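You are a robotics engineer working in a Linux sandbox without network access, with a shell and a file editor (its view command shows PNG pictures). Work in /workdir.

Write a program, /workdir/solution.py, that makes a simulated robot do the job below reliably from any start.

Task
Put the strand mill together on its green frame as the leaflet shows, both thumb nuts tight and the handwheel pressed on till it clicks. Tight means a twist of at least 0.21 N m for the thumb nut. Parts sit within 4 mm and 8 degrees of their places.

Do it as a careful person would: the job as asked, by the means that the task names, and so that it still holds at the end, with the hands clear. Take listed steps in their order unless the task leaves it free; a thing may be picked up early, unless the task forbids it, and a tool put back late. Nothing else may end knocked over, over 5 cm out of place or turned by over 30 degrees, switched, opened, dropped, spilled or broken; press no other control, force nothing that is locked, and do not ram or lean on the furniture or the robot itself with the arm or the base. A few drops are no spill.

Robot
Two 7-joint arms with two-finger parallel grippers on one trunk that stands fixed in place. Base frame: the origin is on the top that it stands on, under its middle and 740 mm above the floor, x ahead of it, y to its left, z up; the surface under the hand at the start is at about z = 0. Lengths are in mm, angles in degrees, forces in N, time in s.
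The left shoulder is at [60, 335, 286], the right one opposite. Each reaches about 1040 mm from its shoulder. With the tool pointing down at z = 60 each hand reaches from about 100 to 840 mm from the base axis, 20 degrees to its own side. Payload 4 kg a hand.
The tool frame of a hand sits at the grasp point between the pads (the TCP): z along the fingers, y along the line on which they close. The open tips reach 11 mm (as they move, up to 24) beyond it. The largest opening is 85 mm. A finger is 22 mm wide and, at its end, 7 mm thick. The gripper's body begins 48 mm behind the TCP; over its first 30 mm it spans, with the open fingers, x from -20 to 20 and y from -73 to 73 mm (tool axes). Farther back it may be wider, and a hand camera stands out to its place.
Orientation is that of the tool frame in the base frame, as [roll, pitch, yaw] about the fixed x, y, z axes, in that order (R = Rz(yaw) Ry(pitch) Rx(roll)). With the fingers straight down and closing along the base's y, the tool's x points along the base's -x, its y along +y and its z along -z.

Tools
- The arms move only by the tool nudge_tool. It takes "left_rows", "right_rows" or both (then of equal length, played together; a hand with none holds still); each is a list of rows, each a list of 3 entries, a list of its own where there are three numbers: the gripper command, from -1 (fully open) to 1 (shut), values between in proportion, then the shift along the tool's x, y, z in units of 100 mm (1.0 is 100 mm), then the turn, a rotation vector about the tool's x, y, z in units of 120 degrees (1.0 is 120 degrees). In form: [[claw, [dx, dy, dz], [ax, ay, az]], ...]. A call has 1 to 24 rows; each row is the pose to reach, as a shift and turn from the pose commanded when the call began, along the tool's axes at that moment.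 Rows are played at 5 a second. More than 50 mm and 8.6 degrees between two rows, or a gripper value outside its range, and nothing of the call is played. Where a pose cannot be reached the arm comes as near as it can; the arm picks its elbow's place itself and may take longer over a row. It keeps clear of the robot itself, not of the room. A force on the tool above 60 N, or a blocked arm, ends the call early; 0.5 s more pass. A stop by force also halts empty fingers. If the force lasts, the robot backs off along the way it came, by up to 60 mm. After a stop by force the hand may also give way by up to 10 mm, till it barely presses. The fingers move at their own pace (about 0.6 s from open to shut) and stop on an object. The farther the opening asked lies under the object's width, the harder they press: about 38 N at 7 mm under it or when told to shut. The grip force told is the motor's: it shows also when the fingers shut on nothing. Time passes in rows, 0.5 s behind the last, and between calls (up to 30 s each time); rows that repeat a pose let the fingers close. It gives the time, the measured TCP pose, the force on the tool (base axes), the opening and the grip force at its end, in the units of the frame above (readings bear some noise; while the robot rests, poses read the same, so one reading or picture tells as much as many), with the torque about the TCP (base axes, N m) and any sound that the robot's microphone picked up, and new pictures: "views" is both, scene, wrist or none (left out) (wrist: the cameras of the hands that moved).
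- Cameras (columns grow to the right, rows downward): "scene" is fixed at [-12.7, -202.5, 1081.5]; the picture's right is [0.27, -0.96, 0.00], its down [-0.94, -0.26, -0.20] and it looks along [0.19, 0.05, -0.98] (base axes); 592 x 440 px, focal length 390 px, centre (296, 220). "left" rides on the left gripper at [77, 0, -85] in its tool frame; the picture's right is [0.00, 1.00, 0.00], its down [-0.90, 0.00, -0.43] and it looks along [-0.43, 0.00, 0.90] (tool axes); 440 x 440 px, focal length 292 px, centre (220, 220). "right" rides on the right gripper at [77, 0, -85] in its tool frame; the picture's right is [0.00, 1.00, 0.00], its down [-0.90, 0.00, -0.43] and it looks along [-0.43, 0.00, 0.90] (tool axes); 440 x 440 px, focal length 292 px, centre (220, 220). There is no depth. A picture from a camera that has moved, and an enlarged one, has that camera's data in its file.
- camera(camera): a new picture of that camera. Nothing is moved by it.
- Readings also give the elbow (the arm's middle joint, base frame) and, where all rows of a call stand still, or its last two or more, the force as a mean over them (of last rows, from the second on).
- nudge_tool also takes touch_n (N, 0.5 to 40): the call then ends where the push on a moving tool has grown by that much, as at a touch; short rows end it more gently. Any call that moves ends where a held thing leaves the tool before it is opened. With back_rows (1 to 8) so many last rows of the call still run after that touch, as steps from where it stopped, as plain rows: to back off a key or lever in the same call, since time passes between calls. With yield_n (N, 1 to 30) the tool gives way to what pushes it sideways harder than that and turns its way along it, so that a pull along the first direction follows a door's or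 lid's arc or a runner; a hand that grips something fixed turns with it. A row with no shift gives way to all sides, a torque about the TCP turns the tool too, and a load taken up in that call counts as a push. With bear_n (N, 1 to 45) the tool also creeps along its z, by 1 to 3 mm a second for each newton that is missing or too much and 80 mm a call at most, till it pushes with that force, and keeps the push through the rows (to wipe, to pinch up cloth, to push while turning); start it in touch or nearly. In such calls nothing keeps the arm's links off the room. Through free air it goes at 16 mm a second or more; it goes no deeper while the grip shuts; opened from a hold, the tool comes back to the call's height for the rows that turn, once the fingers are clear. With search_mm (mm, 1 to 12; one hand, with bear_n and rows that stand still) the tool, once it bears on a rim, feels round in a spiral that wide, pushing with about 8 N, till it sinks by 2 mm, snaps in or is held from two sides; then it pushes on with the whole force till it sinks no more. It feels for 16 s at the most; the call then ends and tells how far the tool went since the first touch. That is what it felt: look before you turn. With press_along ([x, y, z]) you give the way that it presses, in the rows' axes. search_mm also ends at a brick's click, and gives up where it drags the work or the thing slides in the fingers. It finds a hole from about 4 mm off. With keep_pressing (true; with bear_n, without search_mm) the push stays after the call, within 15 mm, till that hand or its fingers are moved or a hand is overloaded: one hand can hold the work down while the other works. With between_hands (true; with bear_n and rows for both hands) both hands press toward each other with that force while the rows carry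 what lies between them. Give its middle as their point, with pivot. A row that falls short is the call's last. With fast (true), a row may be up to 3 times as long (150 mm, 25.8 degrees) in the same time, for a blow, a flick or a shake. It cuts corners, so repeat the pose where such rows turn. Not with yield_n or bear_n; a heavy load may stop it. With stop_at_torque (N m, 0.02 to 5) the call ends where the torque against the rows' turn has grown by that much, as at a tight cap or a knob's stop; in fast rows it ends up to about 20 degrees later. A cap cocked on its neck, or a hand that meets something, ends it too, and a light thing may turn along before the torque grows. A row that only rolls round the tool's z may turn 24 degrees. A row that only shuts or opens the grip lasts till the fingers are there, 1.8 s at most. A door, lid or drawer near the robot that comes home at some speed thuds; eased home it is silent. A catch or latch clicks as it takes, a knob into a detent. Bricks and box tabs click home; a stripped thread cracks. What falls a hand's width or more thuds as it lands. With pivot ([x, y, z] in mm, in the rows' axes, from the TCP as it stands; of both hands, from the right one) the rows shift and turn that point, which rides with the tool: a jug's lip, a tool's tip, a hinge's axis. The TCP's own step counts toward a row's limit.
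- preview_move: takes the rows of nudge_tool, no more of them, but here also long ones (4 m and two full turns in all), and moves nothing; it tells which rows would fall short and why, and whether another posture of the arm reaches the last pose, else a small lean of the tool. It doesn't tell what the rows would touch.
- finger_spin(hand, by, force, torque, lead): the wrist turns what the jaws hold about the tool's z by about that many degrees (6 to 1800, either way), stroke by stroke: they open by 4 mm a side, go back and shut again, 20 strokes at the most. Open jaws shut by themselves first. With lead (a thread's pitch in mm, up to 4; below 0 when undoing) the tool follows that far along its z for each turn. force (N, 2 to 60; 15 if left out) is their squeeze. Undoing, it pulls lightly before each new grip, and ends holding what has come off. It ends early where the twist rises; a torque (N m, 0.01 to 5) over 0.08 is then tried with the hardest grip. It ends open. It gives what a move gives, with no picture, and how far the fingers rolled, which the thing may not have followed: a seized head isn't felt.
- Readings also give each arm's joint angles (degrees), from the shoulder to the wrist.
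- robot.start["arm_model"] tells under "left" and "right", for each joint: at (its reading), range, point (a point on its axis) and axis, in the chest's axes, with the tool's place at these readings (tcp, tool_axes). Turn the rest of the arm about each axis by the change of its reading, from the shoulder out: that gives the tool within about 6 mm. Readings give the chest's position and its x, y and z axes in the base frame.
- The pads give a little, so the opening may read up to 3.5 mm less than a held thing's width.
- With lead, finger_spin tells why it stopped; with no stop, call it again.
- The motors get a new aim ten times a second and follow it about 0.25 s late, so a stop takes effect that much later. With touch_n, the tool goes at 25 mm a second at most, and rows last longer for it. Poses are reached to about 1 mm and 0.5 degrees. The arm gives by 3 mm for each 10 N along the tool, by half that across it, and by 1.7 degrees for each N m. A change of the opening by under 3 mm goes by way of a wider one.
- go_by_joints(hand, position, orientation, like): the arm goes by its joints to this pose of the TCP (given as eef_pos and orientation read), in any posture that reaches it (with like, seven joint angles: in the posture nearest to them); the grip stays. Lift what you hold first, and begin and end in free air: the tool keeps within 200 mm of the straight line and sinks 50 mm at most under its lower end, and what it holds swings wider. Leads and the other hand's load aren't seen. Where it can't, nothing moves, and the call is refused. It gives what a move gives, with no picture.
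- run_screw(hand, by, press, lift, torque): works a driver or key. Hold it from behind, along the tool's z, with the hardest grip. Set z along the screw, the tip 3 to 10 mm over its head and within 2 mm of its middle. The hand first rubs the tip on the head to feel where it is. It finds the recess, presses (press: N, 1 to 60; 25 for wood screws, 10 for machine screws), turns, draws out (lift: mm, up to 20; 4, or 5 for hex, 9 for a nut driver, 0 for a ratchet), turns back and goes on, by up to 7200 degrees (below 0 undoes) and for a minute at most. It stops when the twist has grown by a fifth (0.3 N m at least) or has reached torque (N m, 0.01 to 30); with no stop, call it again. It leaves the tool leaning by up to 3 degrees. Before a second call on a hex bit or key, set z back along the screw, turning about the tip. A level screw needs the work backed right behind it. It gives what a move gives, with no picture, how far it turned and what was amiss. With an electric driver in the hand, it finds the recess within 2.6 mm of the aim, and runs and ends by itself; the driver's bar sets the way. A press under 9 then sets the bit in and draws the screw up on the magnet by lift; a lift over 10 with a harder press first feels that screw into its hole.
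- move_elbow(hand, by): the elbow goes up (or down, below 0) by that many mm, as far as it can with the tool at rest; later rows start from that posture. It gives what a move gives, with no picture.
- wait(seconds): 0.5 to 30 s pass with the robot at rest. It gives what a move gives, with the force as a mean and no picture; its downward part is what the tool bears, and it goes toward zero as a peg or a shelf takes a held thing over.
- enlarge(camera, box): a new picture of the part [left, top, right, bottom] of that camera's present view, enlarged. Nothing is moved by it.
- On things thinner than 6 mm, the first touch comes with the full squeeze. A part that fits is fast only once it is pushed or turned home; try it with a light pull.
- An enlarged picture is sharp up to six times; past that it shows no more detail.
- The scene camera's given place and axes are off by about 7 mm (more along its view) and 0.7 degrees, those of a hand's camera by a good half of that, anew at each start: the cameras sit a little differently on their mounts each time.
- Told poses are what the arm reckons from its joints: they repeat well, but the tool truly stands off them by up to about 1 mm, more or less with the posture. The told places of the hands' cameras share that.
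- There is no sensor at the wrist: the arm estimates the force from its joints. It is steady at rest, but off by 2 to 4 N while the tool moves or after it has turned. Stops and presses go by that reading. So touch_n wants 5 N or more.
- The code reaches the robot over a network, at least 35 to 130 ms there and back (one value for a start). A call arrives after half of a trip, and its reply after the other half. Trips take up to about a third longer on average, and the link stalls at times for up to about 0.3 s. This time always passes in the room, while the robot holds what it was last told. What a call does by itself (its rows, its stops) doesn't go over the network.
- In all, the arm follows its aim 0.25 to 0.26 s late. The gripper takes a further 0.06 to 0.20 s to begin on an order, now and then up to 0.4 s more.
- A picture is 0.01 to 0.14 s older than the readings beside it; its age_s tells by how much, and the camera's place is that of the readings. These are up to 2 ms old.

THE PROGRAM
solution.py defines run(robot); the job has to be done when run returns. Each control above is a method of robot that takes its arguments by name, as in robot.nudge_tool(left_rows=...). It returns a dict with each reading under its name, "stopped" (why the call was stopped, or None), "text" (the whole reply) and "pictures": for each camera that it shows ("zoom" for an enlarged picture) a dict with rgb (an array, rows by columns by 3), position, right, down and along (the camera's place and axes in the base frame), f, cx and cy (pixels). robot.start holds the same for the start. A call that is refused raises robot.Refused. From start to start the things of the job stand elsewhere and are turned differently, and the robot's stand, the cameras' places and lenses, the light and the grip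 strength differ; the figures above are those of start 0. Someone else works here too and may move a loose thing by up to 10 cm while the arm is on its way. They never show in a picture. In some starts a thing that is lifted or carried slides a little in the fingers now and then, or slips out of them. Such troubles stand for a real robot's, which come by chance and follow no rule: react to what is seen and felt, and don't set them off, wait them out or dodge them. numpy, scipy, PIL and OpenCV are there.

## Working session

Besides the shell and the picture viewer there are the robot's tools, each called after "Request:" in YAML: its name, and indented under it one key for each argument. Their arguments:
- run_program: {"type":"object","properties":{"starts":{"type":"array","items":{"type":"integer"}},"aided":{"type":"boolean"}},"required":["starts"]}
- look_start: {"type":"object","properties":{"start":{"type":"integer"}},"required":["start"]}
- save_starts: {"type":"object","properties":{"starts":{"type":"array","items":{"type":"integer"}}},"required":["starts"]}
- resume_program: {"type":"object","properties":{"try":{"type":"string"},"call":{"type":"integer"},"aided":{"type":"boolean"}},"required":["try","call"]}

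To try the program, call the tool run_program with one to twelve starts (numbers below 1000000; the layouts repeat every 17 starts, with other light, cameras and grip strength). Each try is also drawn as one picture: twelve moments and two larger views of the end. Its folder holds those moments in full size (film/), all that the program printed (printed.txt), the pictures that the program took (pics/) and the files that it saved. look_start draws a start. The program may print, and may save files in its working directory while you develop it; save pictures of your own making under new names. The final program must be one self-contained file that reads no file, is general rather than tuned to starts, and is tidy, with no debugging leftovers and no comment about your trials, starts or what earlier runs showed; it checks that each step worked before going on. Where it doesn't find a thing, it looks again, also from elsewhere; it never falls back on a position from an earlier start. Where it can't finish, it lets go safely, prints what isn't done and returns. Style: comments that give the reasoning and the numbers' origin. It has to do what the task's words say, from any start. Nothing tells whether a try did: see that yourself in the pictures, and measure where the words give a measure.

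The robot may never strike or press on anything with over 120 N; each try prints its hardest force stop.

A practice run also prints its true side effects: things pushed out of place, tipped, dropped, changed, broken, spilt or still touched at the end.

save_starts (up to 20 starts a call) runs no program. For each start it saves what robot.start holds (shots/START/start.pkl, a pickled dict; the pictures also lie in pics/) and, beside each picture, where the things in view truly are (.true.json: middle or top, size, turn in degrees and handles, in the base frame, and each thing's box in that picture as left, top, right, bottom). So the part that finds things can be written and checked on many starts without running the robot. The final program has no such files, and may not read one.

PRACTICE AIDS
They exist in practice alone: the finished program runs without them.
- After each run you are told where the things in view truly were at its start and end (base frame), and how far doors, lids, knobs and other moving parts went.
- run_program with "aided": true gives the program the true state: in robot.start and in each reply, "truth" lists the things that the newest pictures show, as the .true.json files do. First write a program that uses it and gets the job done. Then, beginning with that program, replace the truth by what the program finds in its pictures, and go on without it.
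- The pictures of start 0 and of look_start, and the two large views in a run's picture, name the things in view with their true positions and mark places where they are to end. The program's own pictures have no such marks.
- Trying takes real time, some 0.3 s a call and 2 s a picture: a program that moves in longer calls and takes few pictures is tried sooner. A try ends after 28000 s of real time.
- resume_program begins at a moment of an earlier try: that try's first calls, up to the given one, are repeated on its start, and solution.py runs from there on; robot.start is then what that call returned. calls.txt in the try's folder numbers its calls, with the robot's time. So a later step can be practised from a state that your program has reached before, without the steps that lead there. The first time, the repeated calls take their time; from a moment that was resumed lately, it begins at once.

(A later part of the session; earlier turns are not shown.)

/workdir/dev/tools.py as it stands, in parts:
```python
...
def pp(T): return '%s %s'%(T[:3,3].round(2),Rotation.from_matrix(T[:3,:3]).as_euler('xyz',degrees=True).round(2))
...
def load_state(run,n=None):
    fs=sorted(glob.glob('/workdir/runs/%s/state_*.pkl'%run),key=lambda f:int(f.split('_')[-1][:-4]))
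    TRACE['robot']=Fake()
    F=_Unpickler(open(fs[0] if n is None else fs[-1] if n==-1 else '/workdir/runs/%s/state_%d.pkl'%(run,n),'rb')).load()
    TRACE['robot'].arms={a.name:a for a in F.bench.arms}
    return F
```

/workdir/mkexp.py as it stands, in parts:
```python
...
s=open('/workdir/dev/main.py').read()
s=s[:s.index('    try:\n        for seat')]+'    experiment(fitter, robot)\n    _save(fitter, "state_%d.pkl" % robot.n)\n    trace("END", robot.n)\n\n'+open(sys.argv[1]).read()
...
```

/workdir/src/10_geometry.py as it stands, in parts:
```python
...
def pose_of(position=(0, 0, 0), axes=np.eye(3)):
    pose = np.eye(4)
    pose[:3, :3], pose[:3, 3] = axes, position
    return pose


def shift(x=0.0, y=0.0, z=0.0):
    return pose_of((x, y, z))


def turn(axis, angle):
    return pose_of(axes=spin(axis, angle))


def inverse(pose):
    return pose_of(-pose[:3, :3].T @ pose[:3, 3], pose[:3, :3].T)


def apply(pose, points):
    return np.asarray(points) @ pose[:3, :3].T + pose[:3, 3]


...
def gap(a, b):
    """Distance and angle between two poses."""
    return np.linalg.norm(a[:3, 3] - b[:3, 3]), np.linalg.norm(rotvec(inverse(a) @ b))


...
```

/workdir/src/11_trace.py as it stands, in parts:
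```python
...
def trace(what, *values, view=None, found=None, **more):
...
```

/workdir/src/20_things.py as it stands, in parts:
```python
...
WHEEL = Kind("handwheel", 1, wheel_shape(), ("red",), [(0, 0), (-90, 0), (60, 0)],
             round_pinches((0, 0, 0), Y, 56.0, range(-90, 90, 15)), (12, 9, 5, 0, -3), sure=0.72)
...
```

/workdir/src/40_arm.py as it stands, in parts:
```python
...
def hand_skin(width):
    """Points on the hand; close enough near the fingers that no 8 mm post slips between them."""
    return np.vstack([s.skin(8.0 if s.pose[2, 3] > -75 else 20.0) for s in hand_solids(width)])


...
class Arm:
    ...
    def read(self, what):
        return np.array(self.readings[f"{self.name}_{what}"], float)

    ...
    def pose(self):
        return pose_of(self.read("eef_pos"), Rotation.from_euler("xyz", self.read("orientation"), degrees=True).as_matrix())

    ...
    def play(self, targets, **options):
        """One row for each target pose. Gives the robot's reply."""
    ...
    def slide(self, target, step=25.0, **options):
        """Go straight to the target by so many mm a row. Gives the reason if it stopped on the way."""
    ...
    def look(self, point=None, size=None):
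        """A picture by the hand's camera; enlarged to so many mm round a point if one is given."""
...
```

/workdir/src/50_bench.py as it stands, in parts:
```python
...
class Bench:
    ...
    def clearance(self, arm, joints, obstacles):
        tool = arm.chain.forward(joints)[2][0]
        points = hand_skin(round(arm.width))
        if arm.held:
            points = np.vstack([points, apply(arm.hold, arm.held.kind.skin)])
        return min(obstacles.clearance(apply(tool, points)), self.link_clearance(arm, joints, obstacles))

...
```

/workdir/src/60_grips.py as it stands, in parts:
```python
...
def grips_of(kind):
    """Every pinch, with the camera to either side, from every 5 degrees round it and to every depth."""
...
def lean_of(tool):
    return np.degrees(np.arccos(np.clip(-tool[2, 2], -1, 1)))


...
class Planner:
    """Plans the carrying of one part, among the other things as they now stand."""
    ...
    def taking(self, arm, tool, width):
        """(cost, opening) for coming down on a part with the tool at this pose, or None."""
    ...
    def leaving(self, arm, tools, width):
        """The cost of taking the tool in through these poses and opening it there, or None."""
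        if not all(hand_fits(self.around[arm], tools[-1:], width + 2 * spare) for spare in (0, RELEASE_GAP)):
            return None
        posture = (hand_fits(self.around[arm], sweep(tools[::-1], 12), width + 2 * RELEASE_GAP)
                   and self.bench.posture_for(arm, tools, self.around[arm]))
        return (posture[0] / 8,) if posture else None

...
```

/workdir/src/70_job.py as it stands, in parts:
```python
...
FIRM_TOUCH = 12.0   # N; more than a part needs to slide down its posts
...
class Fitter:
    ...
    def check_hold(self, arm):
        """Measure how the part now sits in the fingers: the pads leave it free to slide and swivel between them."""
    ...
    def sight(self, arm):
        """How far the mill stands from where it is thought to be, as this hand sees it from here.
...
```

```bash
cd /workdir && cat src/50_bench.py; cat dev/main.py build.py mkexp.py tr.sh
```

```text
# ---------------------------------------------------------------------------
# The bench: what stands where, and how the arms get about in it.
# ---------------------------------------------------------------------------

BLOCK_BOARD, ROLLER_BOARD = (190, 200), (200, 220)
TRAVEL_MARGIN = 14.0    # mm kept from everything in joint moves, whose path is known less well
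# Camera stations as (x, y, lean): the table in front, then from a slant the strip by the mast.
STATIONS = {"left": [(300, 450, 0), (300, 130, 0), (70, 160, 24)], "right": [(300, -400, 0), (300, -110, 0), (70, -160, 24)]}
MORE_STATIONS = {"left": [(430, 330, -12), (100, 540, 24), (200, 200, 20), (420, 60, -12)],
                 "right": [(430, -300, -12), (180, 0, 25), (100, -520, 24), (250, 150, -10)]}


class Part:
    """One loose or fitted part. Its pose is None while it is lost."""

    def __init__(self, kind):
        self.kind, self.pose, self.fitted = kind, None, False

    @property
    def centre(self):
        return apply(self.pose, self.kind.middle)

    def solids(self):
        return self.kind.shape.at(self.pose)


class Bench:
    def __init__(self, robot):
        readings = dict(robot.start)
        self.arms = [Arm(robot, name, readings) for name in ("left", "right")]
        self.parts = [Part(kind) for kind in KINDS for _ in range(kind.count)]
        self.frame = None
        self.boards, self.cradles, self.clutter = [], [], []
        self.bare = None    # mm of bare wood round each cell of the map
        # Till the leaflet is seen, the whole back of the table counts as taken up to its height.
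        self.backdrop = [cuboid((430, 900), (-1500, 1500), (0, 270))]

    def other(self, arm):
        return self.arms[arm is self.arms[0]]

    def lying(self, without=None):
        held = [arm.held for arm in self.arms]
        return [part for part in self.parts if part.pose is not None and part is not without and part not in held]

    def mill(self, without=None):
        """The solids of the frame and of all parts that are not in a hand."""
        frame = [] if self.frame is None else FRAME.at(self.frame)
        return frame + [solid for part in self.lying(without) for solid in part.solids()]

    def obstacles(self, arm, without=None, more=()):
        """All that an arm must keep off, each grown by how well its place is known."""
        other = self.other(arm)
        robot = [s.grown(4) for s in MAST] + [s.grown(10) for s in (arm.column(), *other.solids(PARKED))]
        things = [cuboid((-500, 1000), (-1500, 1500), (-200, 0)), *self.mill(without), *more]
        return Obstacles(robot + [s.grown(1.5) for s in things] + [s.grown(2) for s in self.boards + self.cradles] +
                         [s.grown(8) for s in self.backdrop + self.clutter])

    # -- getting about ------------------------------------------------------

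    def clearance(self, arm, joints, obstacles):
        tool = arm.chain.forward(joints)[2][0]
        points = hand_skin(round(arm.width))
        if arm.held:
            points = np.vstack([points, apply(arm.hold, arm.held.kind.skin)])
        return min(obstacles.clearance(apply(tool, points)), self.link_clearance(arm, joints, obstacles))

    @staticmethod
    def link_clearance(arm, joints, obstacles):
        return obstacles.clearance(arm.chain.links(joints), 2 * LINK_RADIUS) - LINK_RADIUS

    def route(self, arm, goal):
        """Postures that lead to the goal in straight joint moves clear of everything, or None."""
        obstacles, chain = self.obstacles(arm), arm.chain
        nodes = [arm.joints, goal]
        # From each end the way may lead up, or first out from under the mast or the leaflet.
        for end, first in itertools.product(nodes[:2], (Z, X, -X, Y, -Y)):
            joints = end[None]
            for way in (first, Z, Z) if first is Z else (first + Z / 2,):
                joints, there = chain.follow(joints, pose_of(70 * way) @ chain.forward(joints)[2][0])
                if there[0] and chain.spare(joints).min() > 0:
                    nodes.append(joints[0])
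        nodes += [np.array([q1, 10, 0, 82, 0, 88, end[6]]) for q1 in (-50, -15, 20, 55) for end in nodes[:2]]
        rooms = [min(self.clearance(arm, node, obstacles) - 1, TRAVEL_MARGIN) for node in nodes[:2]]
        rooms += [TRAVEL_MARGIN] * (len(nodes) - 2)

        def is_clear(i, j):
            # An end may be closer to things than the margin; the way must then draw off from there.
            count = int(np.abs((nodes[j] - nodes[i]) * [1, 1, 1, 1, 0.6, 0.6, 0.3]).max() / 2.5) + 2
            return all(self.clearance(arm, joints, obstacles) > min(TRAVEL_MARGIN, rooms[i] + 2 * k, rooms[j] + 2 * (count - k))
                       for k, joints in enumerate(np.linspace(nodes[i], nodes[j], count + 1)))

        queue, done = [(0.0, [0])], set()
        while queue:
            cost, path = heapq.heappop(queue)
            if path[-1] in done or len(path) > 1 and not is_clear(*path[-2:]):
                continue
            if path[-1] == 1:
                return [nodes[i] for i in path[1:]]
            done.add(path[-1])
            for j in set(range(len(nodes))) - done:
                longer = [nodes[i] for i in (*path, j, 1)]
                heapq.heappush(queue, (np.linalg.norm(np.diff(longer, axis=0), axis=1).sum() + 10 * len({*path, j, 1}), path + [j]))
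        return None

    def travel(self, arm, goal):
        """Bring an arm to a posture, with the other one parked."""
        if goal is not PARKED:
            self.park(self.other(arm))
        way = self.route(arm, goal)
        if way is None:
            raise Trouble(f"the {arm.name} arm has no clear way")
        while way:
            # The robot takes a joint move only if the tool stays near the straight line; so halve long ones.
            tools = arm.chain.forward(np.linspace(arm.joints, way[0], 9))[2][:, :3, 3]
            if (np.linalg.norm(tools - np.linspace(tools[0], tools[-1], 9), axis=1).max() > 120
                    or tools[:, 2].min() < tools[[0, -1], 2].min() - 30):
                way.insert(0, (arm.joints + way[0]) / 2)
                continue
            stopped = arm.swing(way.pop(0))
            if stopped:
                raise Trouble(stopped)

    def park(self, arm):
        if gap(arm.pose, arm.chain.forward(PARKED)[2][0])[0] > 10:
            self.travel(arm, PARKED)

    def posture_for(self, arm, poses, obstacles):
        """The easiest posture for the first of these poses from which straight moves lead through the rest.

        Gives (strain, joints), or None. Straight moves fall short at a joint's end and go astray
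        where the wrist is stretched out, so both count as strain.
        """
        chain = arm.chain
        joints = chain.postures(poses[-1])
        strain = np.zeros(len(joints))
        way = [poses[-1]]
        for a, b in zip(poses[::-1], poses[-2::-1]):
            count = int(gap(a, b)[0] / 60) + 1
            way += [between(a, b, (k + 1) / count) for k in range(count)]
        for pose in way:
            if not len(joints):
                return None
            joints, there = chain.follow(joints, pose)
            spare = chain.spare(joints)
            strain = np.maximum(strain, np.maximum(0, [15, 15, 15, 8, 25, 15, 30] - spare).sum(1)
                                + np.maximum(0, 15 - np.abs(joints[:, 5])))
            keep = there & (spare > [5, 5, 5, 2, 8, 4, 8]).all(1)
            joints, strain = joints[keep], strain[keep]
        if not len(joints):
            return None
        elbows = chain.forward(joints)[0][:, 3, 2]
        strain += (elbows.max() - elbows) / 10 + np.maximum(0, np.abs(joints[:, 4]) - 90) / 6
        for k in np.argsort(strain + np.abs(joints - arm.joints).max(1) / 40):
            if min(self.link_clearance(arm, q, obstacles) for q in (joints[k], chain.follow(joints[[k]], poses[-1])[0][0])) > 0:
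                return strain[k], joints[k]
        return None

    def view_from(self, arm, poses):
        """Bring the open hand to the first of these poses that it can take. Tells whether it did."""
        obstacles = self.obstacles(arm)
        for pose in poses:
            posture = self.posture_for(arm, [pose], obstacles)
            if posture and obstacles.clearance(apply(pose, hand_skin(round(arm.width)))) > TRAVEL_MARGIN:
                try:
                    self.travel(arm, posture[1])
                    return True
                except Trouble as trouble:
                    print(f"looking from elsewhere: {trouble}")
        return False

    # -- finding things -----------------------------------------------------

    def overview(self, arm, station):
        """A wide picture from 560 mm over a station, or None if the arm cannot go there."""
        x, y, lean = station
        if not self.view_from(arm, [arm.eyeing(np.array([x, y, 0.0]), 560, yaw, lean) for yaw in (0, -30, 30)]):
            return None
        return self.wide_view(arm)

    def wide_view(self, arm):
        view = arm.look()
        view.covers += MAST + arm.solids(arm.joints)[:2] + self.other(arm).solids(PARKED)
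        return view

    def survey(self):
        """Find the frame, the leaflet and the boards, true up the cameras, then find the parts."""
        for arm in self.arms:
            arm.slide(shift(z=max(0, 380 - arm.aim[2, 3])) @ arm.aim)
        for arm in self.arms:
            self.park(arm)
        views = []
        for stations in (STATIONS, MORE_STATIONS):
            views += [(arm, self.overview(arm, station)) for arm in self.arms for station in stations[arm.name]]
            views = [(arm, view) for arm, view in views if view]
            self.frame = Map([view for _, view in views], BOARD_TOP).find_frame()
            if self.frame is not None:
                break
        else:
            raise Trouble("the green frame was not found")
        leaflet = Map([view for _, view in views], 0).find_leaflet(self.frame)
        if leaflet is not None:
            # A tent card, 420 wide, 193 deep and 265 high; the wall is right behind it.
            self.backdrop = [Solid((45, 214, 141), leaflet @ turn(Y, 20) @ shift(45, 0, 141)),
                             cuboid((96, 193), (-214, 214), (0, 265)).at(leaflet),
                             cuboid((leaflet[0, 3] + 193, 1200), (-1500, 1500), (0, 1500))]
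        self.calibrate()
        for arm, view in views:
            view.pose = view.told @ arm.mount
        views = [view for _, view in views]
        table = Map(views, BOARD_TOP)
        for size, side in ((BLOCK_BOARD, 1), (ROLLER_BOARD, -1)):
            pose = table.find_board(size, self.frame[:3, 3] + side * 250 * Y)
            self.boards.append(Solid((size[0] / 2 + 1, size[1] / 2 + 1, BOARD_TOP - 0.5), pose))
        self.find_parts()
        self.note_cradles()
        self.note_clutter(Map(views, 0))

    def calibrate(self):
        """Each hand looks at the frame from all sides, steeply and at a slant; a wrong mount shows as a disagreement."""
        middle, frames = self.frame[:3, 3] + 45 * Z, []
        for arm in self.arms[::-1]:
            out, views = heading(middle - arm.chain.shoulder), []
            for yaw, lean in ((-140, 35), (-90, -10), (-40, 45), (0, 5), (40, 45), (90, -10), (140, 35)):
                if self.view_from(arm, [arm.eyeing(middle, 320, out + share * yaw, 25 + slant * (lean - 25))
                                        for share in (1, 0.7) for slant in (1, 0.6, 0, -0.6)]):
                    views.append(arm.look(middle, 270))
            frame, arm.mount = fit_mount(self.frame, views)
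            frames += [frame] * (len(views) > 2)
            trace("mount", arm.name, arm.mount, len(views), frame)
        if not frames:
            raise Trouble("no hand gets a close view of the frame")
        mean = between(frames[0], frames[-1], 0.5)
        self.frame = pose_of(mean[:3, 3] * [1, 1, 0], axes_along(Z, mean[:3, 0]))

    def lost(self):
        return [part for part in self.parts if part.pose is None]

    def find_parts(self, near=None):
        """Look from station after station, the nearest to a point first, till no part is missing."""
        for stations in (STATIONS, MORE_STATIONS):
            visits = [(arm, station) for arm in self.arms for station in stations[arm.name]]
            if near is not None:
                visits.sort(key=lambda visit: np.linalg.norm(visit[1][:2] - near[:2]))
            for arm, station in visits:
                if not self.lost():
                    return
                view = self.overview(arm, station)
                if view:
                    self.search(arm, view)

    def search(self, arm, view):
        """Enlarge each patch of the view that is neither table nor a known thing, and name it if it is a part."""
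        classes = colour_classes(view)
        rows, columns = np.indices(view.rgb.shape[:2])
        ground = view.on_plane(np.dstack([columns, rows]), BOARD_TOP)
        table = np.zeros(rows.shape, np.uint8)
        wood = cv2.findNonZero(cv2.erode(classes["wood"].astype(np.uint8), np.ones((7, 7))))
        if wood is None:
            return
        cv2.fillConvexPoly(table, cv2.convexHull(wood), 1)
        # Parts are laid out within an arm's length of the frame; steeper than 40 degrees, they show well.
        open_ = (table > 0) & ~(classes["wood"] | classes["green"]) & ~silhouette(view, view.covers + self.backdrop[:2], 3)
        open_ &= ~silhouette(view, [solid for solid in FRAME.at(self.frame) if solid.is_round], 1)
        tried = []
        while self.lost():
            mask = open_ & ~silhouette(view, [solid for part in self.lying() for solid in part.solids()], 4)
            mask = cv2.morphologyEx(mask.astype(np.uint8), cv2.MORPH_CLOSE, np.ones((3, 3)))
            count, labels = cv2.connectedComponents(cv2.morphologyEx(mask, cv2.MORPH_OPEN, np.ones((3, 3))))
            for label in range(1, count):
                centre, sides, _ = cv2.minAreaRect(ground[labels == label][:, :2].astype(np.float32))
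                point, length = np.array([*centre, BOARD_TOP]), max(sides)
                kinds = [kind for kind in KINDS if any(part.kind is kind for part in self.lost())
                         and kind.radius * 0.9 < length < 2 * kind.radius + 70 and min(sides) > 11
                         and np.any([classes[name][labels == label] for name in kind.colours], 0).mean() > 0.35]
                if (not kinds or any(np.linalg.norm(point - old) < 6 for old in tried)
                        or angle_between(view.eye - point, Z) > 38 or np.linalg.norm(point - self.frame[:3, 3]) > 560):
                    continue
                tried.append(point)
                size = max(length, 2 * max(kind.radius for kind in kinds)) + 45
                close = arm.look(point, size)
                close.covers = view.covers
                found = identify(close, point, 0.8 * BOARD_TOP, kinds, max(20, length / 3), self.mill())
                trace("search", point, sides, [k.name for k in kinds], found and (found[0].name, found[1]), view=close, found=found)
                if found and all(np.linalg.norm(part.centre - apply(found[1], found[0].middle)) > 14 for part in self.lying()):
                    next(part for part in self.lost() if part.kind is found[0]).pose = found[0].tidied(found[1])
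                    break
            else:
                return

    def review(self, arm, view):
        """Check in a wide view that the loose parts still lie where they did, and look for any that do not."""
        classes, hidden = colour_classes(view), silhouette(view, view.covers, 3)
        for part in self.lying():
            if not part.fitted and view.shows(apply(part.pose, part.kind.skin), self.mill(part)).mean() > 0.7:
                inside = silhouette(view, part.solids()) & ~hidden
                if inside.any() and (classes["wood"] | classes["green"])[inside].mean() > 0.7:
                    trace("gone", part.kind.name, part.pose, view=view, found=(part.kind, part.pose))
                    part.pose = None
        self.search(arm, view)

    def inspect(self, part):
        """Measure a loose part closely, in two views at least 25 degrees apart."""
        kind, centre = part.kind, part.centre
        # An arm works most freely about 430 mm from its shoulder.
        for arm in sorted(self.arms, key=lambda arm: abs(np.linalg.norm((centre - arm.chain.shoulder)[:2]) - 430)):
            out, views = heading(centre - arm.chain.shoulder), []
            poses = [arm.eyeing(centre, distance + 2 * kind.radius, out + yaw, lean) for distance in (190, 260, 340)
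                     for yaw in (0, -45, 45, -90, 90, 135, -135) for lean in (20, -10, 5, 32, -22)]
            while len(views) < 2 and self.view_from(arm, poses):
                if not views:
                    self.review(arm, self.wide_view(arm))
                    if part.pose is None or np.linalg.norm(part.centre - centre) > 20:
                        raise Trouble(f"the {kind.name} no longer lies where it did")
                views.append(arm.look(centre, 2 * kind.radius + 50))
                poses = [pose for pose in poses if angle_between((pose @ CAMERA)[:3, 2], views[0].pose[:3, 2]) > 25]
            if views:
                break
        else:
            raise Trouble(f"no camera gets near the {kind.name}")
        others, floor = self.mill(part), apply(part.pose, kind.skin)[:, 2].min()
        finds = [(identify(view, centre, floor, [kind], 20, others), view) for view in views]
        for found, view in finds:
            trace("inspect", kind.name, part.pose, found and found[1], view=view, found=found, others=others)
        finds = [(found[1], view) for found, view in finds if found]
        if not finds:
            part.pose = None
            raise Trouble(f"the {kind.name} no longer lies where it did")
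        if gap(kind.nearest_twin(finds[-1][0], finds[0][0]), finds[0][0])[1] > 15:
            finds = [max(finds, key=lambda find: share_seen(kind.shape, *find, others))]
        part.pose = kind.tidied(triangulate(kind, *zip(*finds)))
        # The height is known better than it can be seen where the part rests on the table or on a board.
        lowest = apply(part.pose, kind.skin)[:, 2].min()
        for level in (0, BOARD_TOP):
            if abs(lowest - level) < 3:
                part.pose = shift(z=level - lowest) @ part.pose
        trace("inspected", part.pose, lowest)

    def note_cradles(self):
        """The rollers and the wheel come in low wooden cradles, which hardly show against the board."""
        for part in self.lying():
            under = pose_of(part.pose[:3, 3] * [1, 1, 0], axes_along(Z, np.cross(part.pose[:3, 1], Z)))
            if part.kind in (SILVER, WHITE):
                self.cradles += [cuboid((-13, 13), (y - 7, y + 7), (0, 34)).at(under) for y in (-70, 70)]
            elif part.kind is WHEEL:
                self.cradles.append(cuboid((-23, 23), (-15, 15), (0, 21)).at(under))

    def note_clutter(self, table):
        """Box in whatever else stands on the table, and note where the wood is bare."""
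        wood = (table.share["wood"] > 0.5).astype(np.uint8)
        top = np.zeros_like(wood)
        labels = cv2.connectedComponents(cv2.erode(wood, np.ones((7, 7))))[1]
        largest = labels == np.bincount(labels[labels > 0]).argmax()
        cv2.fillConvexPoly(top, cv2.convexHull(cv2.findNonZero(largest.astype(np.uint8))), 1)
        foreign = sum(table.share[name] for name in ("red", "brass", "black", "pale")) > 0.7
        count, labels = cv2.connectedComponents((foreign & (top > 0)).astype(np.uint8))
        known = Obstacles(self.mill() + self.backdrop[:2] + MAST + [arm.column() for arm in self.arms])
        for label in range(1, count):
            cells = Map.GRID[labels == label]
            if len(cells) > 50 and min(known.clearance(cells[::3] + height * Z) for height in (10, 35)) > 5:
                centre, sides, yaw = cv2.minAreaRect(cells[:, :2].astype(np.float32))
                # Coloured things here are low; a large white one is another leaflet.
                tall = len(cells) > 500 and (table.share["pale"] + table.share["black"])[labels == label].mean() > 0.5
                self.clutter.append(Solid((sides[0] / 2, sides[1] / 2, 270 if tall else 50), pose_of((*centre, 0), spin(Z, yaw))))
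                trace("clutter", centre, sides, tall)
        self.bare = cv2.distanceTransform(top, cv2.DIST_L2, 3) * Map.CELL



class _Pickler(pickle.Pickler):
    def persistent_id(self, o):
        if isinstance(o, Kind): return ("kind", o.name)
        if o is TRACE.get("robot"): return ("robot", 0)
        if isinstance(o, type) and globals().get(o.__name__) is o and o.__name__ != "Rotation": return ("class", o.__name__)
        return None


class _Unpickler(pickle.Unpickler):
    def persistent_load(self, p):
        return {k.name: k for k in KINDS}[p[1]] if p[0] == "kind" else TRACE["robot"] if p[0] == "robot" else globals()[p[1]]


class _Counted:
    def __init__(self, robot):
        self._r, self.n, self.start, self.Refused = robot, 0, robot.start, robot.Refused

    def __getattr__(self, name):
        def call(**k):
            self.n += 1
            r = getattr(self._r, name)(**k)
            if r.get("stopped") or "sound" in r["text"] or name == "finger_spin":
                trace("call", self.n, name, (r["stopped"] or "").split("; the comm")[0], [l for l in r["text"].split("\n") if not l.startswith(("left", "right", "chest", "clock", "stopped"))])
            return r
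        return call


def _save(fitter, name):
    fitter.bench.arms[0].readings.pop("pictures", None)
    with open(name, "wb") as f:
        _Pickler(f).dump(fitter)


def run(robot):
    TRACE["file"] = open("trace.txt", "w")
    TRACE["robot"] = robot = _Counted(robot)
    if RESUME:
        import base64, io, zlib
        fitter = _Unpickler(io.BytesIO(zlib.decompress(base64.b64decode(RESUME[1])))).load()
        robot.n = RESUME[0]
    else:
        fitter = Fitter(robot)
        fitter.bench.survey()
    try:
        for seat in fitter.seats:
            if not seat.part:
                trace("STEP", seat.name, robot.n, fitter.bench.arms[0].readings["clock"])
                _save(fitter, "state_%d.pkl" % robot.n)
                fitter.complete(seat)
    except Halt:
        _save(fitter, "state_%d.pkl" % robot.n)
        trace("HALT", robot.n)
import sys,glob,base64,zlib
# build.py [main] [run call]
main=sys.argv[1] if len(sys.argv)>1 else 'main'
s=''.join(open(f).read() for f in sorted(glob.glob('/workdir/src/*.py')))
r=None
if len(sys.argv)>3:
    r=(int(sys.argv[3]),base64.b64encode(zlib.compress(open('/workdir/runs/%s/state_%s.pkl'%(sys.argv[2],sys.argv[3]),'rb').read())).decode())
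open('/workdir/solution.py','w').write(s+'RESUME = %r\n'%(r,)+open('/workdir/dev/%s.py'%main).read())
import sys,subprocess
# mkexp.py expfile run call : run() resumes the state and calls experiment(fitter, robot)
s=open('/workdir/dev/main.py').read()
s=s[:s.index('    try:\n        for seat')]+'    experiment(fitter, robot)\n    _save(fitter, "state_%d.pkl" % robot.n)\n    trace("END", robot.n)\n\n'+open(sys.argv[1]).read()
open('/workdir/dev/_exp.py','w').write(s)
subprocess.run(['python3','/workdir/build.py','_exp']+sys.argv[2:])
#!/bin/bash
# tr.sh runsuffix [grep pattern] [tail n]
d=$(ls -d /workdir/runs/*$1 | tail -1)
grep -E "${2:-.}" $d/trace.txt | sed 's/brass bearing block/B/g;s/black spacer block/S/g;s/ (cpu [0-9]*)//;s/the force on the tool changed by as much as was asked/touch/;s/-0\.0 /0 /g;s/ 0\.0 / 0 /g' | cut -c1-${4:-220} | tail -n ${3:-200}
```

```bash
cd /workdir && ./tr.sh 017_start4 '.' 20 260; ls runs/017_start4 runs/017_start4/film | head -50; cat dev/tools.py; python3 -c "
import json,glob
for f in glob.glob('shots/4/pics/*scene*true.json')+glob.glob('shots/4/*scene*true.json'):
    d=json.load(open(f)); print(f); print(json.dumps(d)[:3000])
"
```

```text
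felt <22.8 -69.0 126.2 | -0.2 -0.1 0.4> 0.30 [-1.60 2.30 3.60]
nut <22.8 -69.0 126.3 | 0 0 -0.4> <0.6 1.5 10.7 | -179.4 -5.5 -109.4> 0.98 #8
call 462 finger_spin  [fingers rolled: 800.0 strokes: 6]
nut <22.8 -68.2 123.9 | 0 0 -0.4> <1.0 -1.2 9.7 | 179.0 -0.6 171.0> 0.99 #9
call 466 finger_spin  [fingers rolled: 800.0 strokes: 6]
nut <23.4 -68.4 120.8 | 0 0.0 -0.4> <-0.2 -0.5 12.1 | -179.8 -0.3 90.7> 0.99 #10
call 470 finger_spin the twist at the wrist rose to the torque asked for [fingers rolled: 588.0 strokes: 6]
nut <22.6 -69.5 118.9 | 0 0.0 -0.4> <0.4 0.7 11.9 | 179.8 -0.1 -88.8> 0.95 #11
call 474 finger_spin  [fingers rolled: 30.0 strokes: 2]
confirm right thumb nut <-1.4 1.0 2.2 | 0.1 -0.4 0.3> 0.94 #12
STEP handwheel 477 1353.70
inspect handwheel <331.7 -290.9 36.2 | 0 0.0 1.0> <332.1 -291.3 37.4 | 0.1 2.2 0.9> #13
inspect handwheel <331.7 -290.9 36.2 | 0 0.0 1.0> <332.3 -291.3 38.2 | 0.9 1.9 0.9> #14
inspected <332.2 -291.2 37.7 | 0 0.0 0.8> 9.98
plan handwheel [left <-3.7 -2.5 14.0 | -164.8 9.7 -87.4> 56.00 74.00] 5.78 7090
approach 90.00 <332.9 -291.5 38.2 | 0.3 0.1 0.8> 0.79 #15
approach 45 <332.6 -291.4 38.8 | 0.7 0.2 0.7> 0.84 #16
shut 55.60 56.00 <328.9 -294.2 52.3 | -164.9 10.2 -86.6> <329.0 -294.1 52.8 | -165.0 10.3 -86.8> [-0.60 0.40 0.50]
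hold <-0.8 0.5 -0.9 | -0.5 1.1 0.7> [0.90 0.92 0.90] 55.60 #17
HALT 498
runs/017_start4:
calls.txt
film
film.png
pics
printed.txt
solution.py
state_427.pkl
state_477.pkl
state_498.pkl
trace.txt
views.pkl

runs/017_start4/film:
00_737s.png
01_778s.png
02_820s.png
03_874s.png
04_938s.png
05_1008s.png
06_1063s.png
07_1121s.png
08_1207s.png
09_1271s.png
10_1351s.png
11_1410s.png
import glob,pickle,sys,time,json
import numpy as np,cv2
np.set_printoptions(precision=2,suppress=True,linewidth=180)
for _f in sorted(glob.glob('/workdir/src/*.py')): exec(compile(open(_f).read(),_f,'exec'))
def draw(view,items,scale=1,others=()):
    im=cv2.resize(np.ascontiguousarray(view.rgb[:,:,::-1]),None,fx=scale,fy=scale,interpolation=cv2.INTER_CUBIC)
    for shape,pose in items:
        P,a,off,st=match_edges(shape,pose,view,1.0,others)
        for p,o,s in zip((view.project(P)+.5)*scale-.5,off,st):
            cv2.circle(im,tuple(int(round(v*16)) for v in p),12,(255,255,0) if s>0 and abs(o)<.6 else (255,0,255),-1,cv2.LINE_AA,4)
    return im
def sheet(ims,cols,out='/workdir/tmp/m.png',labels=None):
    h=max(i.shape[0] for i in ims);w=max(i.shape[1] for i in ims)
    M=np.zeros(((len(ims)+cols-1)//cols*h,cols*w,3),np.uint8)
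    for k,i in enumerate(ims):
        i=np.ascontiguousarray(i)
        if labels: cv2.putText(i,str(labels[k]),(3,12),0,0.4,(0,0,0),3);cv2.putText(i,str(labels[k]),(3,12),0,0.4,(0,255,255),1)
        M[k//cols*h:k//cols*h+i.shape[0],k%cols*w:k%cols*w+i.shape[1]]=i
    cv2.imwrite(out,M)
def pp(T): return '%s %s'%(T[:3,3].round(2),Rotation.from_matrix(T[:3,:3]).as_euler('xyz',degrees=True).round(2))
def dim_jac(make,dims,pose,view,P,A):
    from scipy.spatial import cKDTree
    eye=apply(inverse(pose),view.eye)
    p0=apply(pose,make(**dims).outline(eye)[0]);idx=cKDTree(p0).query(P)[1];J=[]
    for k in dims:
        for e in (1e-3,-1e-3):
            p1=apply(pose,make(**dict(dims,**{k:dims[k]+e})).outline(eye)[0])
            if len(p1)==len(p0): break
        J.append(((p1-p0)[idx]*A).sum(1)/e)
    return np.array(J).T.reshape(len(P),len(dims))
def measure(make,dims,poses,views,mounts,reaches,free_mount=True,slack=(.5,.1)):
    # views: (view, hand, pose index)
    n=len(views);nd=len(dims);o_m=6*len(poses);o_d=o_m+12;o_v=o_d+nd;N=o_v+6*n
    sl=[np.zeros(6) for v in views]
    for reach in reaches:
        H=np.eye(N)*1e-3;g=np.zeros(N);rms=[]
        for i,(v,h,k) in enumerate(views):
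            v.pose=nudged(v.told@mounts[h],sl[i])
            P,A,off,st=match_edges(make(**dims),poses[k],v,reach)
            w=edge_weights(off,st,reach)/.3**2/3
            J=np.zeros((len(P),N));J[:,6*k:6*k+6]=levers(P,A,poses[k][:3,3]);c=-levers(P,A,v.eye)
            m=o_m+6*(h=='right');R=v.pose[:3,:3]
            if free_mount: J[:,m:m+6]=np.hstack([c[:,:3]@R,c[:,3:]@R])
            J[:,o_v+6*i:o_v+6*i+6]=c
            if reach<=2.5 and nd: J[:,o_d:o_v]=dim_jac(make,dims,poses[k],v,P,A)
            H+=J.T@(J*w[:,None]);g+=J.T@(w*off);rms.append(np.median(abs(off[st>0])))
            pr=1/np.repeat([slack[0],np.radians(slack[1])],3)**2;s=slice(o_v+6*i,o_v+6*i+6)
            H[s,s]+=np.diag(pr);g[s]-=pr*sl[i]
        x=np.linalg.solve(H,g)
        poses=[nudged(p,x[6*k:6*k+6]) for k,p in enumerate(poses)]
        for j,h in enumerate(('left','right')): mounts[h]=mounts[h]@nudged(np.eye(4),x[o_m+6*j:o_m+6*j+6])
        dims={k:dims[k]+x[o_d+j] for j,k in enumerate(dims)}
        for i in range(n): sl[i]+=x[o_v+6*i:o_v+6*i+6]
    print('res',np.array(rms));print({k:round(float(v),2) for k,v in dims.items()})
    for p in poses: print(pp(p))
    return dims,poses,mounts,np.array(sl)*[1,1,1,57.3,57.3,57.3]
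def mk(cls,d):
    o=cls.__new__(cls);o.__dict__.update(d);return o
def load_views(run):
    out={}
    with open('/workdir/runs/%s/views.pkl'%run,'rb') as f:
        while True:
            try: d=pickle.load(f)
            except EOFError: break
            v=mk(View,d['view']);v.rgb=cv2.imdecode(v.rgb,1);v.smooth=cv2.GaussianBlur(v.rgb.astype(np.float32),(0,0),0.9)
            v.covers=[mk(Solid,s) for s in v.covers];d['view']=v
            d['others']=[mk(Solid,s) for s in d.get('others',[])]
            out[d['n']]=d
    return out
SHAPES={k.name:k.shape for k in KINDS};SHAPES['frame']=FRAME
KIND={k.name:k for k in KINDS}
def show(run,ns,cols=3,scale=1,marks=True):
    V=load_views(run) if isinstance(run,str) else run
    sheet([draw(V[n]['view'],[(SHAPES[V[n]['found'][0]],V[n]['found'][1])] if V[n]['found'] and marks else [],scale,V[n]['others']) for n in ns],cols,labels=['%d %s'%(n,V[n]['what']) for n in ns])
RESUME=None
exec(open('/workdir/dev/main.py').read())
class Fake:
    class Refused(Exception): pass
    def set(s,arm,q):
        T=arm.chain.forward(q)[2][0];n=arm.name
        return {n+'_eef_pos':T[:3,3],n+'_orientation':Rotation.from_matrix(T[:3,:3]).as_euler('xyz',degrees=True),n+'_joint angles':q,'stopped':None,'text':''}
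    def go_by_joints(s,hand,like,**k): return s.set(s.arms[hand],np.array(like))
def load_state(run,n=None):
    fs=sorted(glob.glob('/workdir/runs/%s/state_*.pkl'%run),key=lambda f:int(f.split('_')[-1][:-4]))
    TRACE['robot']=Fake()
    F=_Unpickler(open(fs[0] if n is None else fs[-1] if n==-1 else '/workdir/runs/%s/state_%d.pkl'%(run,n),'rb')).load()
    TRACE['robot'].arms={a.name:a for a in F.bench.arms}
    return F
shots/4/pics/000_scene.true.json
{"time_s": 0.0, "things": [{"name": "brass bearing block", "centre": [78.0, 99.0, 8.0], "size": [18.0, 66.0, 15.0], "yaw": 166.0, "tilt": 0, "foot_top_z": [0.0, 15.0], "box": [236, 323, 274, 347]}, {"name": "black spacer block", "centre": [-7.0, 213.0, 16.0], "size": [18.0, 66.0, 31.0], "yaw": 83.0, "tilt": 0, "foot_top_z": [0.0, 31.0], "box": [170, 356, 195, 398]}, {"name": "brass bearing block", "centre": [225.0, 321.0, 18.0], "size": [18.0, 66.0, 15.0], "yaw": -89.0, "tilt": 180, "foot_top_z": [10.0, 25.0], "box": [137, 226, 155, 262]}, {"name": "brass bearing block", "centre": [431.0, 277.0, 8.0], "size": [18.0, 66.0, 15.0], "yaw": 174.0, "tilt": 0, "foot_top_z": [0.0, 15.0], "box": [171, 141, 206, 158]}, {"name": "black spacer block", "centre": [230.0, 193.0, 26.0], "size": [18.0, 66.0, 31.0], "yaw": -12.0, "tilt": 0, "foot_top_z": [10.0, 41.0], "box": [194, 234, 233, 258]}, {"name": "brass bearing block", "centre": [325.0, 322.0, 18.0], "size": [18.0, 66.0, 15.0], "yaw": -89.0, "tilt": 180, "foot_top_z": [10.0, 25.0], "box": [147, 177, 164, 212]}, {"name": "top plate", "centre": [347.0, 27.0, 15.0], "size": [164.0, 66.0, 29.0], "yaw": -89.0, "tilt": 0, "foot_top_z": [0.0, 29.0], "box": [266, 180, 354, 219]}, {"name": "silver grooved roller", "centre": [190.0, -224.0, 32.0], "size": [30.0, 30.0, 182.0], "yaw": 4.0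, "tilt": 90, "foot_top_z": [17.0, 47.0], "box": [391, 276, 496, 298]}, {"name": "white grooved roller", "centre": [257.0, -214.0, 32.0], "size": [30.0, 30.0, 164.0], "yaw": -3.0, "tilt": 90, "foot_top_z": [17.0, 47.0], "box": [392, 240, 484, 262]}, {"name": "thumb nut", "centre": [404.0, -170.0, 8.0], "size": [28.0, 28.0, 15.0], "yaw": 118.0, "tilt": 0, "foot_top_z": [0.0, 15.0], "box": [407, 173, 422, 188]}, {"name": "thumb nut", "centre": [109.0, -21.0, 8.0], "size": [28.0, 28.0, 15.0], "yaw": -127.0, "tilt": 0, "foot_top_z": [0.0, 15.0], "box": [316, 315, 332, 332]}, {"name": "red handwheel", "centre": [334.0, -302.0, 38.0], "size": [56.0, 56.0, 38.0], "yaw": -179.0, "tilt": 90, "foot_top_z": [9.0, 67.0], "box": [474, 198, 496, 229]}, {"name": "mill leaflet", "centre": [555.0, -89.0, 133.0], "size": [420.0, 193.0, 265.0], "yaw": -93.0, "tilt": 0, "foot_top_z": [0.0, 265.0], "box": [266, 0, 524, 166]}, {"name": "block board", "centre": [275.0, 251.0, 5.0], "size": [200.0, 190.0, 10.0], "yaw": -89.0, "tilt": 0, "foot_top_z": [0.0, 10.0], "box": [128, 174, 247, 277]}, {"name": "roller board", "centre": [265.0, -224.0, 17.0], "size": [220.0, 200.0, 34.0], "yaw": -89.0, "tilt": 0, "foot_top_z": [0.0, 34.0], "box": [379, 197, 503, 310]}]}
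```

```bash
cd /workdir && cat > tmp/a.py <<'E'
exec(open('/workdir/dev/tools.py').read())
F=load_state('017_start4',477);b=F.bench
part=[p for p in b.parts if p.kind is WHEEL][0]; part.pose=shift(332.2,-291.2,37.7)@turn(Z,.8)
seat=F.seats[-1]
P=Planner(b,part)
ways=seat.ways(b.frame)
for g in grips_of(WHEEL):
    t=part.pose@g.tool
    if lean_of(t)<1:
        for arm in b.arms:
            tools=[s@g.tool for s in ways[0][1]]
            print(arm.name,pp(g.tool),g.cost,P.taking(arm,t,g.width),P.leaving(arm,tools,g.width),[round(P.around[arm].clearance(apply(x,hand_skin(64))),1) for x in tools])
E
python3 tmp/a.py
```

```text
left [0.   0.   7.68] [180.   0.  90.] 0.0 (np.float64(0.22910053639174066), 74.0) None [np.float64(22.6), np.float64(11.0), np.float64(-6.3)]
right [0.   0.   7.68] [180.   0.  90.] 0.0 (np.float64(0.10735170819931739), 74.0) None [np.float64(22.6), np.float64(11.0), np.float64(-6.3)]
left [ 0.    0.   10.68] [180.   0.  90.] 1.0 (np.float64(0.22643396815150255), 74.0) None [np.float64(22.6), np.float64(13.5), np.float64(-4.6)]
right [ 0.    0.   10.68] [180.   0.  90.] 1.0 (np.float64(0.09819944953475926), 74.0) None [np.float64(22.6), np.float64(13.5), np.float64(-4.6)]
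left [ 0.    0.   14.68] [180.   0.  90.] 2.3333333333333335 (np.float64(0.2227664157279321), 74.0) None [np.float64(22.8), np.float64(13.9), np.float64(-6.2)]
right [ 0.    0.   14.68] [180.   0.  90.] 2.3333333333333335 (np.float64(0.08713266274172327), 74.0) None [np.float64(22.8), np.float64(13.9), np.float64(-6.2)]
left [ 0.    0.   19.68] [180.   0.  90.] 4.0 (np.float64(0.22611275657051805), 74.0) None [np.float64(24.1), np.float64(15.7), np.float64(-5.1)]
right [ 0.    0.   19.68] [180.   0.  90.] 4.0 (np.float64(0.0119013286492482), 74.0) None [np.float64(24.1), np.float64(15.7), np.float64(-5.1)]
left [ 0.    0.   22.68] [180.   0.  90.] 5.0 (np.float64(0.23994765489258682), 74.0) None [np.float64(25.3), np.float64(15.7), np.float64(-5.2)]
right [ 0.    0.   22.68] [180.   0.  90.] 5.0 (np.float64(0.0), 74.0) None [np.float64(25.3), np.float64(15.7), np.float64(-5.2)]
left [0.   0.   7.68] [180.  -0. -90.] 0.0 (np.float64(0.0), 74.0) None [np.float64(22.6), np.float64(13.5), np.float64(-6.3)]
right [0.   0.   7.68] [180.  -0. -90.] 0.0 (np.float64(0.11447383559456625), 74.0) None [np.float64(22.6), np.float64(13.5), np.float64(-6.3)]
left [ 0.    0.   10.68] [180.  -0. -90.] 1.0 (np.float64(0.0), 74.0) None [np.float64(22.6), np.float64(13.5), np.float64(-4.6)]
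right [ 0.    0.   10.68] [180.  -0. -90.] 1.0 (np.float64(0.06791659153380536), 74.0) None [np.float64(22.6), np.float64(13.5), np.float64(-4.6)]
left [ 0.    0.   14.68] [180.  -0. -90.] 2.3333333333333335 (np.float64(0.0), 74.0) None [np.float64(22.8), np.float64(13.9), np.float64(-6.2)]
right [ 0.    0.   14.68] [180.  -0. -90.] 2.3333333333333335 (np.float64(0.04419380522780614), 74.0) None [np.float64(22.8), np.float64(13.9), np.float64(-6.2)]
left [ 0.    0.   19.68] [180.  -0. -90.] 4.0 (np.float64(0.0), 74.0) None [np.float64(24.1), np.float64(15.7), np.float64(-5.1)]
right [ 0.    0.   19.68] [180.  -0. -90.] 4.0 (np.float64(0.012872657349394245), 74.0) None [np.float64(24.1), np.float64(15.7), np.float64(-5.1)]
left [ 0.    0.   22.68] [180.  -0. -90.] 5.0 (np.float64(0.0), 74.0) None [np.float64(25.3), np.float64(15.7), np.float64(-5.2)]
right [ 0.    0.   22.68] [180.  -0. -90.] 5.0 (np.float64(0.0), 74.0) None [np.float64(25.3), np.float64(15.7), np.float64(-5.2)]
```

View /workdir/runs/017_start4/film.png

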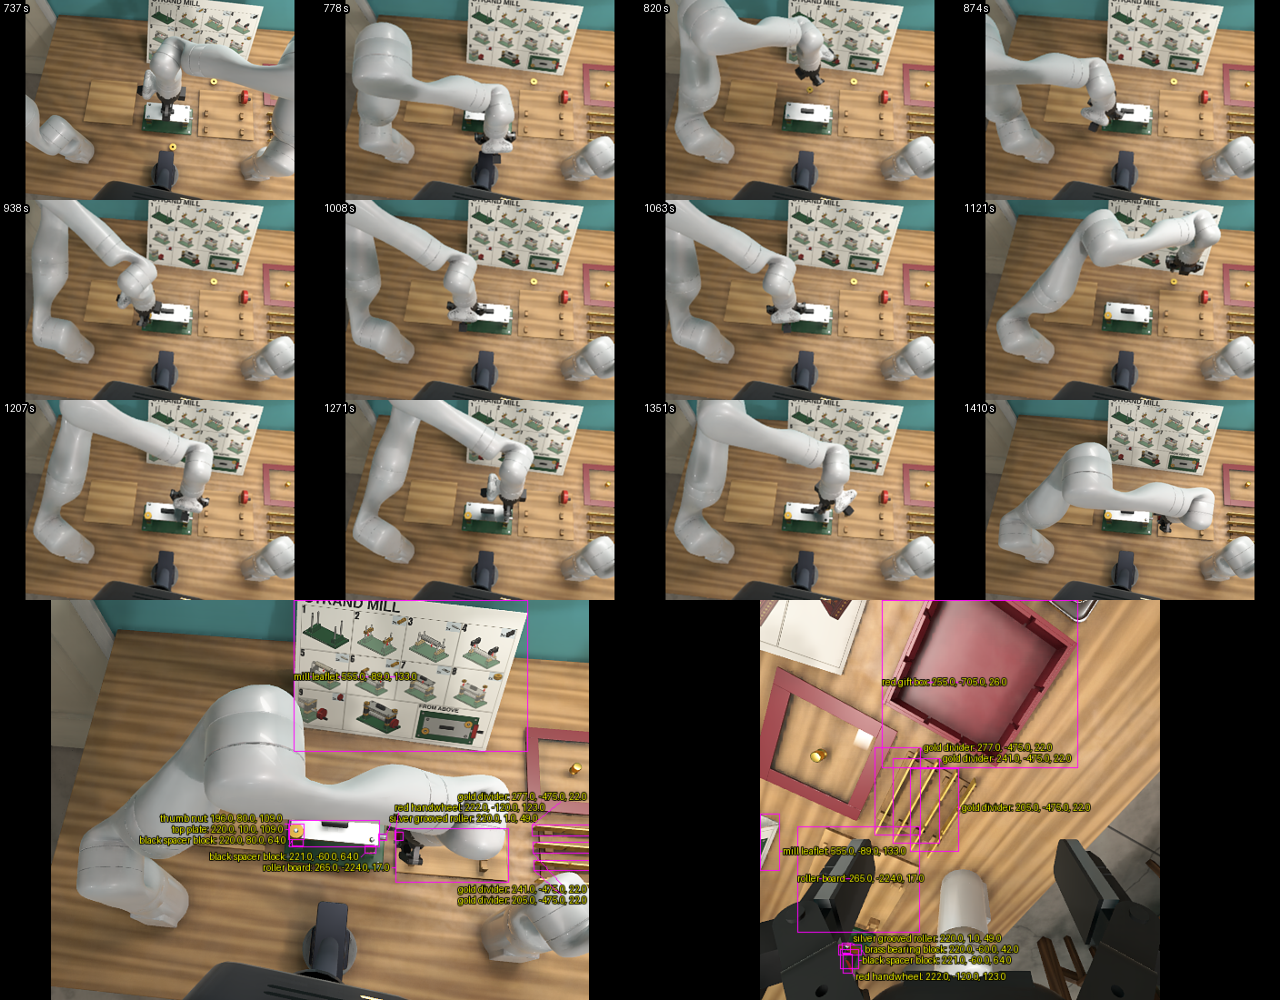

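```bash
cd /workdir && cat > tmp/e.py <<'E'
def experiment(F, robot):
    b=F.bench; arm=b.arms[0]; seat=F.seats[-1]
    pose=arm.pose@arm.hold
    way=min((w for c,w in seat.ways(b.frame)),key=lambda w:gap(w[0],pose)[1])
    along=b.frame[:3,1]
    def rep(tag,r=None):
        trace(tag, inverse(b.frame)@arm.pose@arm.hold, arm.read("wrist_force"), arm.read("torque"), arm.width, r and [l for l in r["text"].split("\n") if not l.startswith(("left","right","chest"))], r and [k for k in r if not k.startswith(("left","right","chest"))])
    error=F.sight(arm)
    over,before,home=(error@s@inverse(arm.hold) for s in way)
    arm.slide(before,8,touch_n=FIRM_TOUCH); rep("before")
    error=F.sight(arm)
    over,before,home=(error@s@inverse(arm.hold) for s in way)
    arm.slide(before,8,touch_n=FIRM_TOUCH); rep("before")
    arm.slide(pose_of(4*along)@home,1.5,touch_n=7); rep("touch")
    F.check_hold(arm); rep("hold")
    r=arm.play([arm.aim]*2,bear_n=10,search_mm=4,press_along=(along@arm.aim[:3,:3]).tolist()); rep("search",r)
    F.check_hold(arm); rep("hold")
    for n in (15,22,30):
        r=arm.play([arm.aim]*8,bear_n=n,press_along=(along@arm.aim[:3,:3]).tolist()); rep("bear %d"%n,r)
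        F.check_hold(arm); rep("hold")
        trace("wide",view=arm.look())
        if "click" in r["text"]: break
E
python3 mkexp.py tmp/e.py 017_start4 498
```

```text
(no output)
```

Request:
resume_program:
  try: "017_start4"
  call: 498

```text
start 4: the program ran to its end; ended at 1445 s after 19 calls; force stops 0; side effects: sm wheel is still touched; picture: runs/018_start4/film.png
truly, at the start (base frame, mm): brass bearing block middle [78.0, 99.0, 8.0], turned 166.0 degrees; black spacer block middle [-7.0, 213.0, 16.0], turned 83.0 degrees; brass bearing block middle [225.0, 321.0, 18.0], turned -89.0 degrees; brass bearing block middle [431.0, 277.0, 8.0], turned 174.0 degrees; black spacer block middle [230.0, 193.0, 26.0], turned -12.0 degrees; brass bearing block middle [325.0, 322.0, 18.0], turned -89.0 degrees; top plate middle [347.0, 27.0, 15.0], turned -89.0 degrees; silver grooved roller middle [190.0, -224.0, 32.0], turned 4.0 degrees; white grooved roller middle [257.0, -214.0, 32.0], turned -3.0 degrees; thumb nut middle [404.0, -170.0, 8.0], turned 118.0 degrees; thumb nut middle [109.0, -21.0, 8.0], turned -127.0 degrees; red handwheel middle [334.0, -302.0, 38.0], turned -179.0 degrees; mill leaflet middle [555.0, -89.0, 133.0], turned -93.0 degrees; block board middle [275.0, 251.0, 5.0], turned -89.0 degrees; roller board middle [265.0, -224.0, 17.0], turned -89.0 degrees
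truly, at the end (base frame, mm): black spacer block middle [221.0, -60.0, 64.0], turned 90.0 degrees; brass bearing block middle [220.0, -60.0, 42.0], turned -90.0 degrees; black spacer block middle [220.0, 80.0, 64.0], turned -90.0 degrees; brass bearing block middle [220.0, -60.0, 87.0], turned 90.0 degrees; top plate middle [220.0, 10.0, 109.0], turned -90.0 degrees; white grooved roller middle [220.0, 10.0, 80.0], turned 0.0 degrees; thumb nut middle [244.0, -60.0, 109.0], turned -22.0 degrees; thumb nut middle [196.0, 80.0, 109.0], turned 50.0 degrees; red handwheel middle [221.0, -95.0, 50.0], turned -149.0 degrees; roller board middle [265.0, -224.0, 17.0], turned -89.0 degrees; mill leaflet middle [555.0, -89.0, 133.0], turned -93.0 degrees; red gift box middle [255.0, -705.0, 26.0], turned -90.0 degrees; block board middle [275.0, 251.0, 5.0], turned -89.0 degrees; gold divider middle [241.0, -475.0, 22.0], turned -90.0 degrees; gold divider middle [205.0, -475.0, 22.0], turned -90.0 degrees; gold divider middle [277.0, -475.0, 22.0], turned -90.0 degrees
```

```bash
cd /workdir && ./tr.sh start4 '.' 60 330
```

```text
hold <-0.3 0 0.2 | -0.2 0.5 -0.2> [0.91 0.92 0.91] 55.60 #1
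sight <-1.8 0.3 0.3 | 0.1 -0.1 0.1> 0.97 #2
before <-1.5 -117.3 48.1 | 0.1 -0.1 0.0> [-1.00 1.20 0.50] [-0.21 -0.07 -0.10] 55.60 None None
hold <0.1 0 -0.1 | -0.1 0 -0.0> [0.89 0.90 0.89] 55.60 #3
sight <-1.8 0.6 0.1 | 0 -0.1 0.1> 0.97 #4
before <-1.7 -117.6 49.6 | 0 -0.1 0.0> [0.50 0.80 -1.10] [-0.10 0.12 -0.04] 55.60 None None
call 505 nudge_tool stopped in row 19 (left hand): touch [heard: snap]
touch <-1.3 -93.5 49.8 | -0.1 -0.1 -0.3> [0.60 -2.40 -0.60] [0.10 -0.08 -0.17] 55.60 None None
hold <-0.1 0 -0.1 | -0.2 0.6 -0.1> [0.89 0.89 0.89] 55.60 #5
hold <-1.3 -93.6 49.8 | -0.6 0.1 -0.3> [0.60 -2.40 -0.60] [0.10 -0.08 -0.17] 55.60 None None
search <-1.0 -93.4 50.4 | -1.3 -1.9 -0.7> [-5.80 -9.30 -0.70] [0.01 -0.06 0.14] 55.60 [clock: 1437.0 the left tool went since the first touch: [0.0, 0.2, 0.2]] [stopped text clock the left tool went since the first touch pictures]
hold <-0.1 0 0 | -0.2 0.2 0.0> [0.89 0.89 0.89] 55.60 #6
hold <-1.0 -93.4 50.4 | -1.5 -1.8 -0.8> [-5.80 -9.30 -0.70] [0.01 -0.06 0.14] 55.60 None None
bear 15 <-1.1 -93.2 50.3 | -1.9 -1.7 -1.0> [-3.50 -13.50 -2.80] [-0.16 0.17 0.10] 55.60 [clock: 1439.4] [stopped text clock pictures]
hold <0.1 -0.1 0 | -0.2 -0.4 -0.1> [0.89 0.89 0.89] 55.60 #7
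hold <-1.1 -93.3 50.4 | -1.5 -1.6 -0.7> [-3.50 -13.50 -2.80] [-0.16 0.17 0.10] 55.60 None None
wide  #8
bear 22 <-1.2 -93.1 50.6 | -2.2 -1.5 -1.0> [-2.50 -21.80 -5.10] [-0.12 0.19 0.09] 55.60 [clock: 1441.9] [stopped text clock pictures]
hold <0.2 -0.1 -0.1 | -0.2 -0.6 -0.1> [0.88 0.88 0.88] 55.60 #9
hold <-1.2 -93.2 50.6 | -1.7 -1.4 -0.7> [-2.50 -21.80 -5.10] [-0.12 0.19 0.09] 55.60 None None
wide  #10
bear 30 <-1.4 -93.2 50.4 | -3.0 -1.2 -1.1> [-0.90 -27.10 -5.10] [-0.05 0.10 0.04] 55.60 [clock: 1444.3] [stopped text clock pictures]
hold <0.5 0 0 | 0 -1.3 -0.1> [0.87 0.87 0.86] 55.60 #11
hold <-1.3 -93.3 50.4 | -1.7 -1.3 -0.6> [-0.90 -27.10 -5.10] [-0.05 0.10 0.04] 55.60 None None
wide  #12
END 517
```

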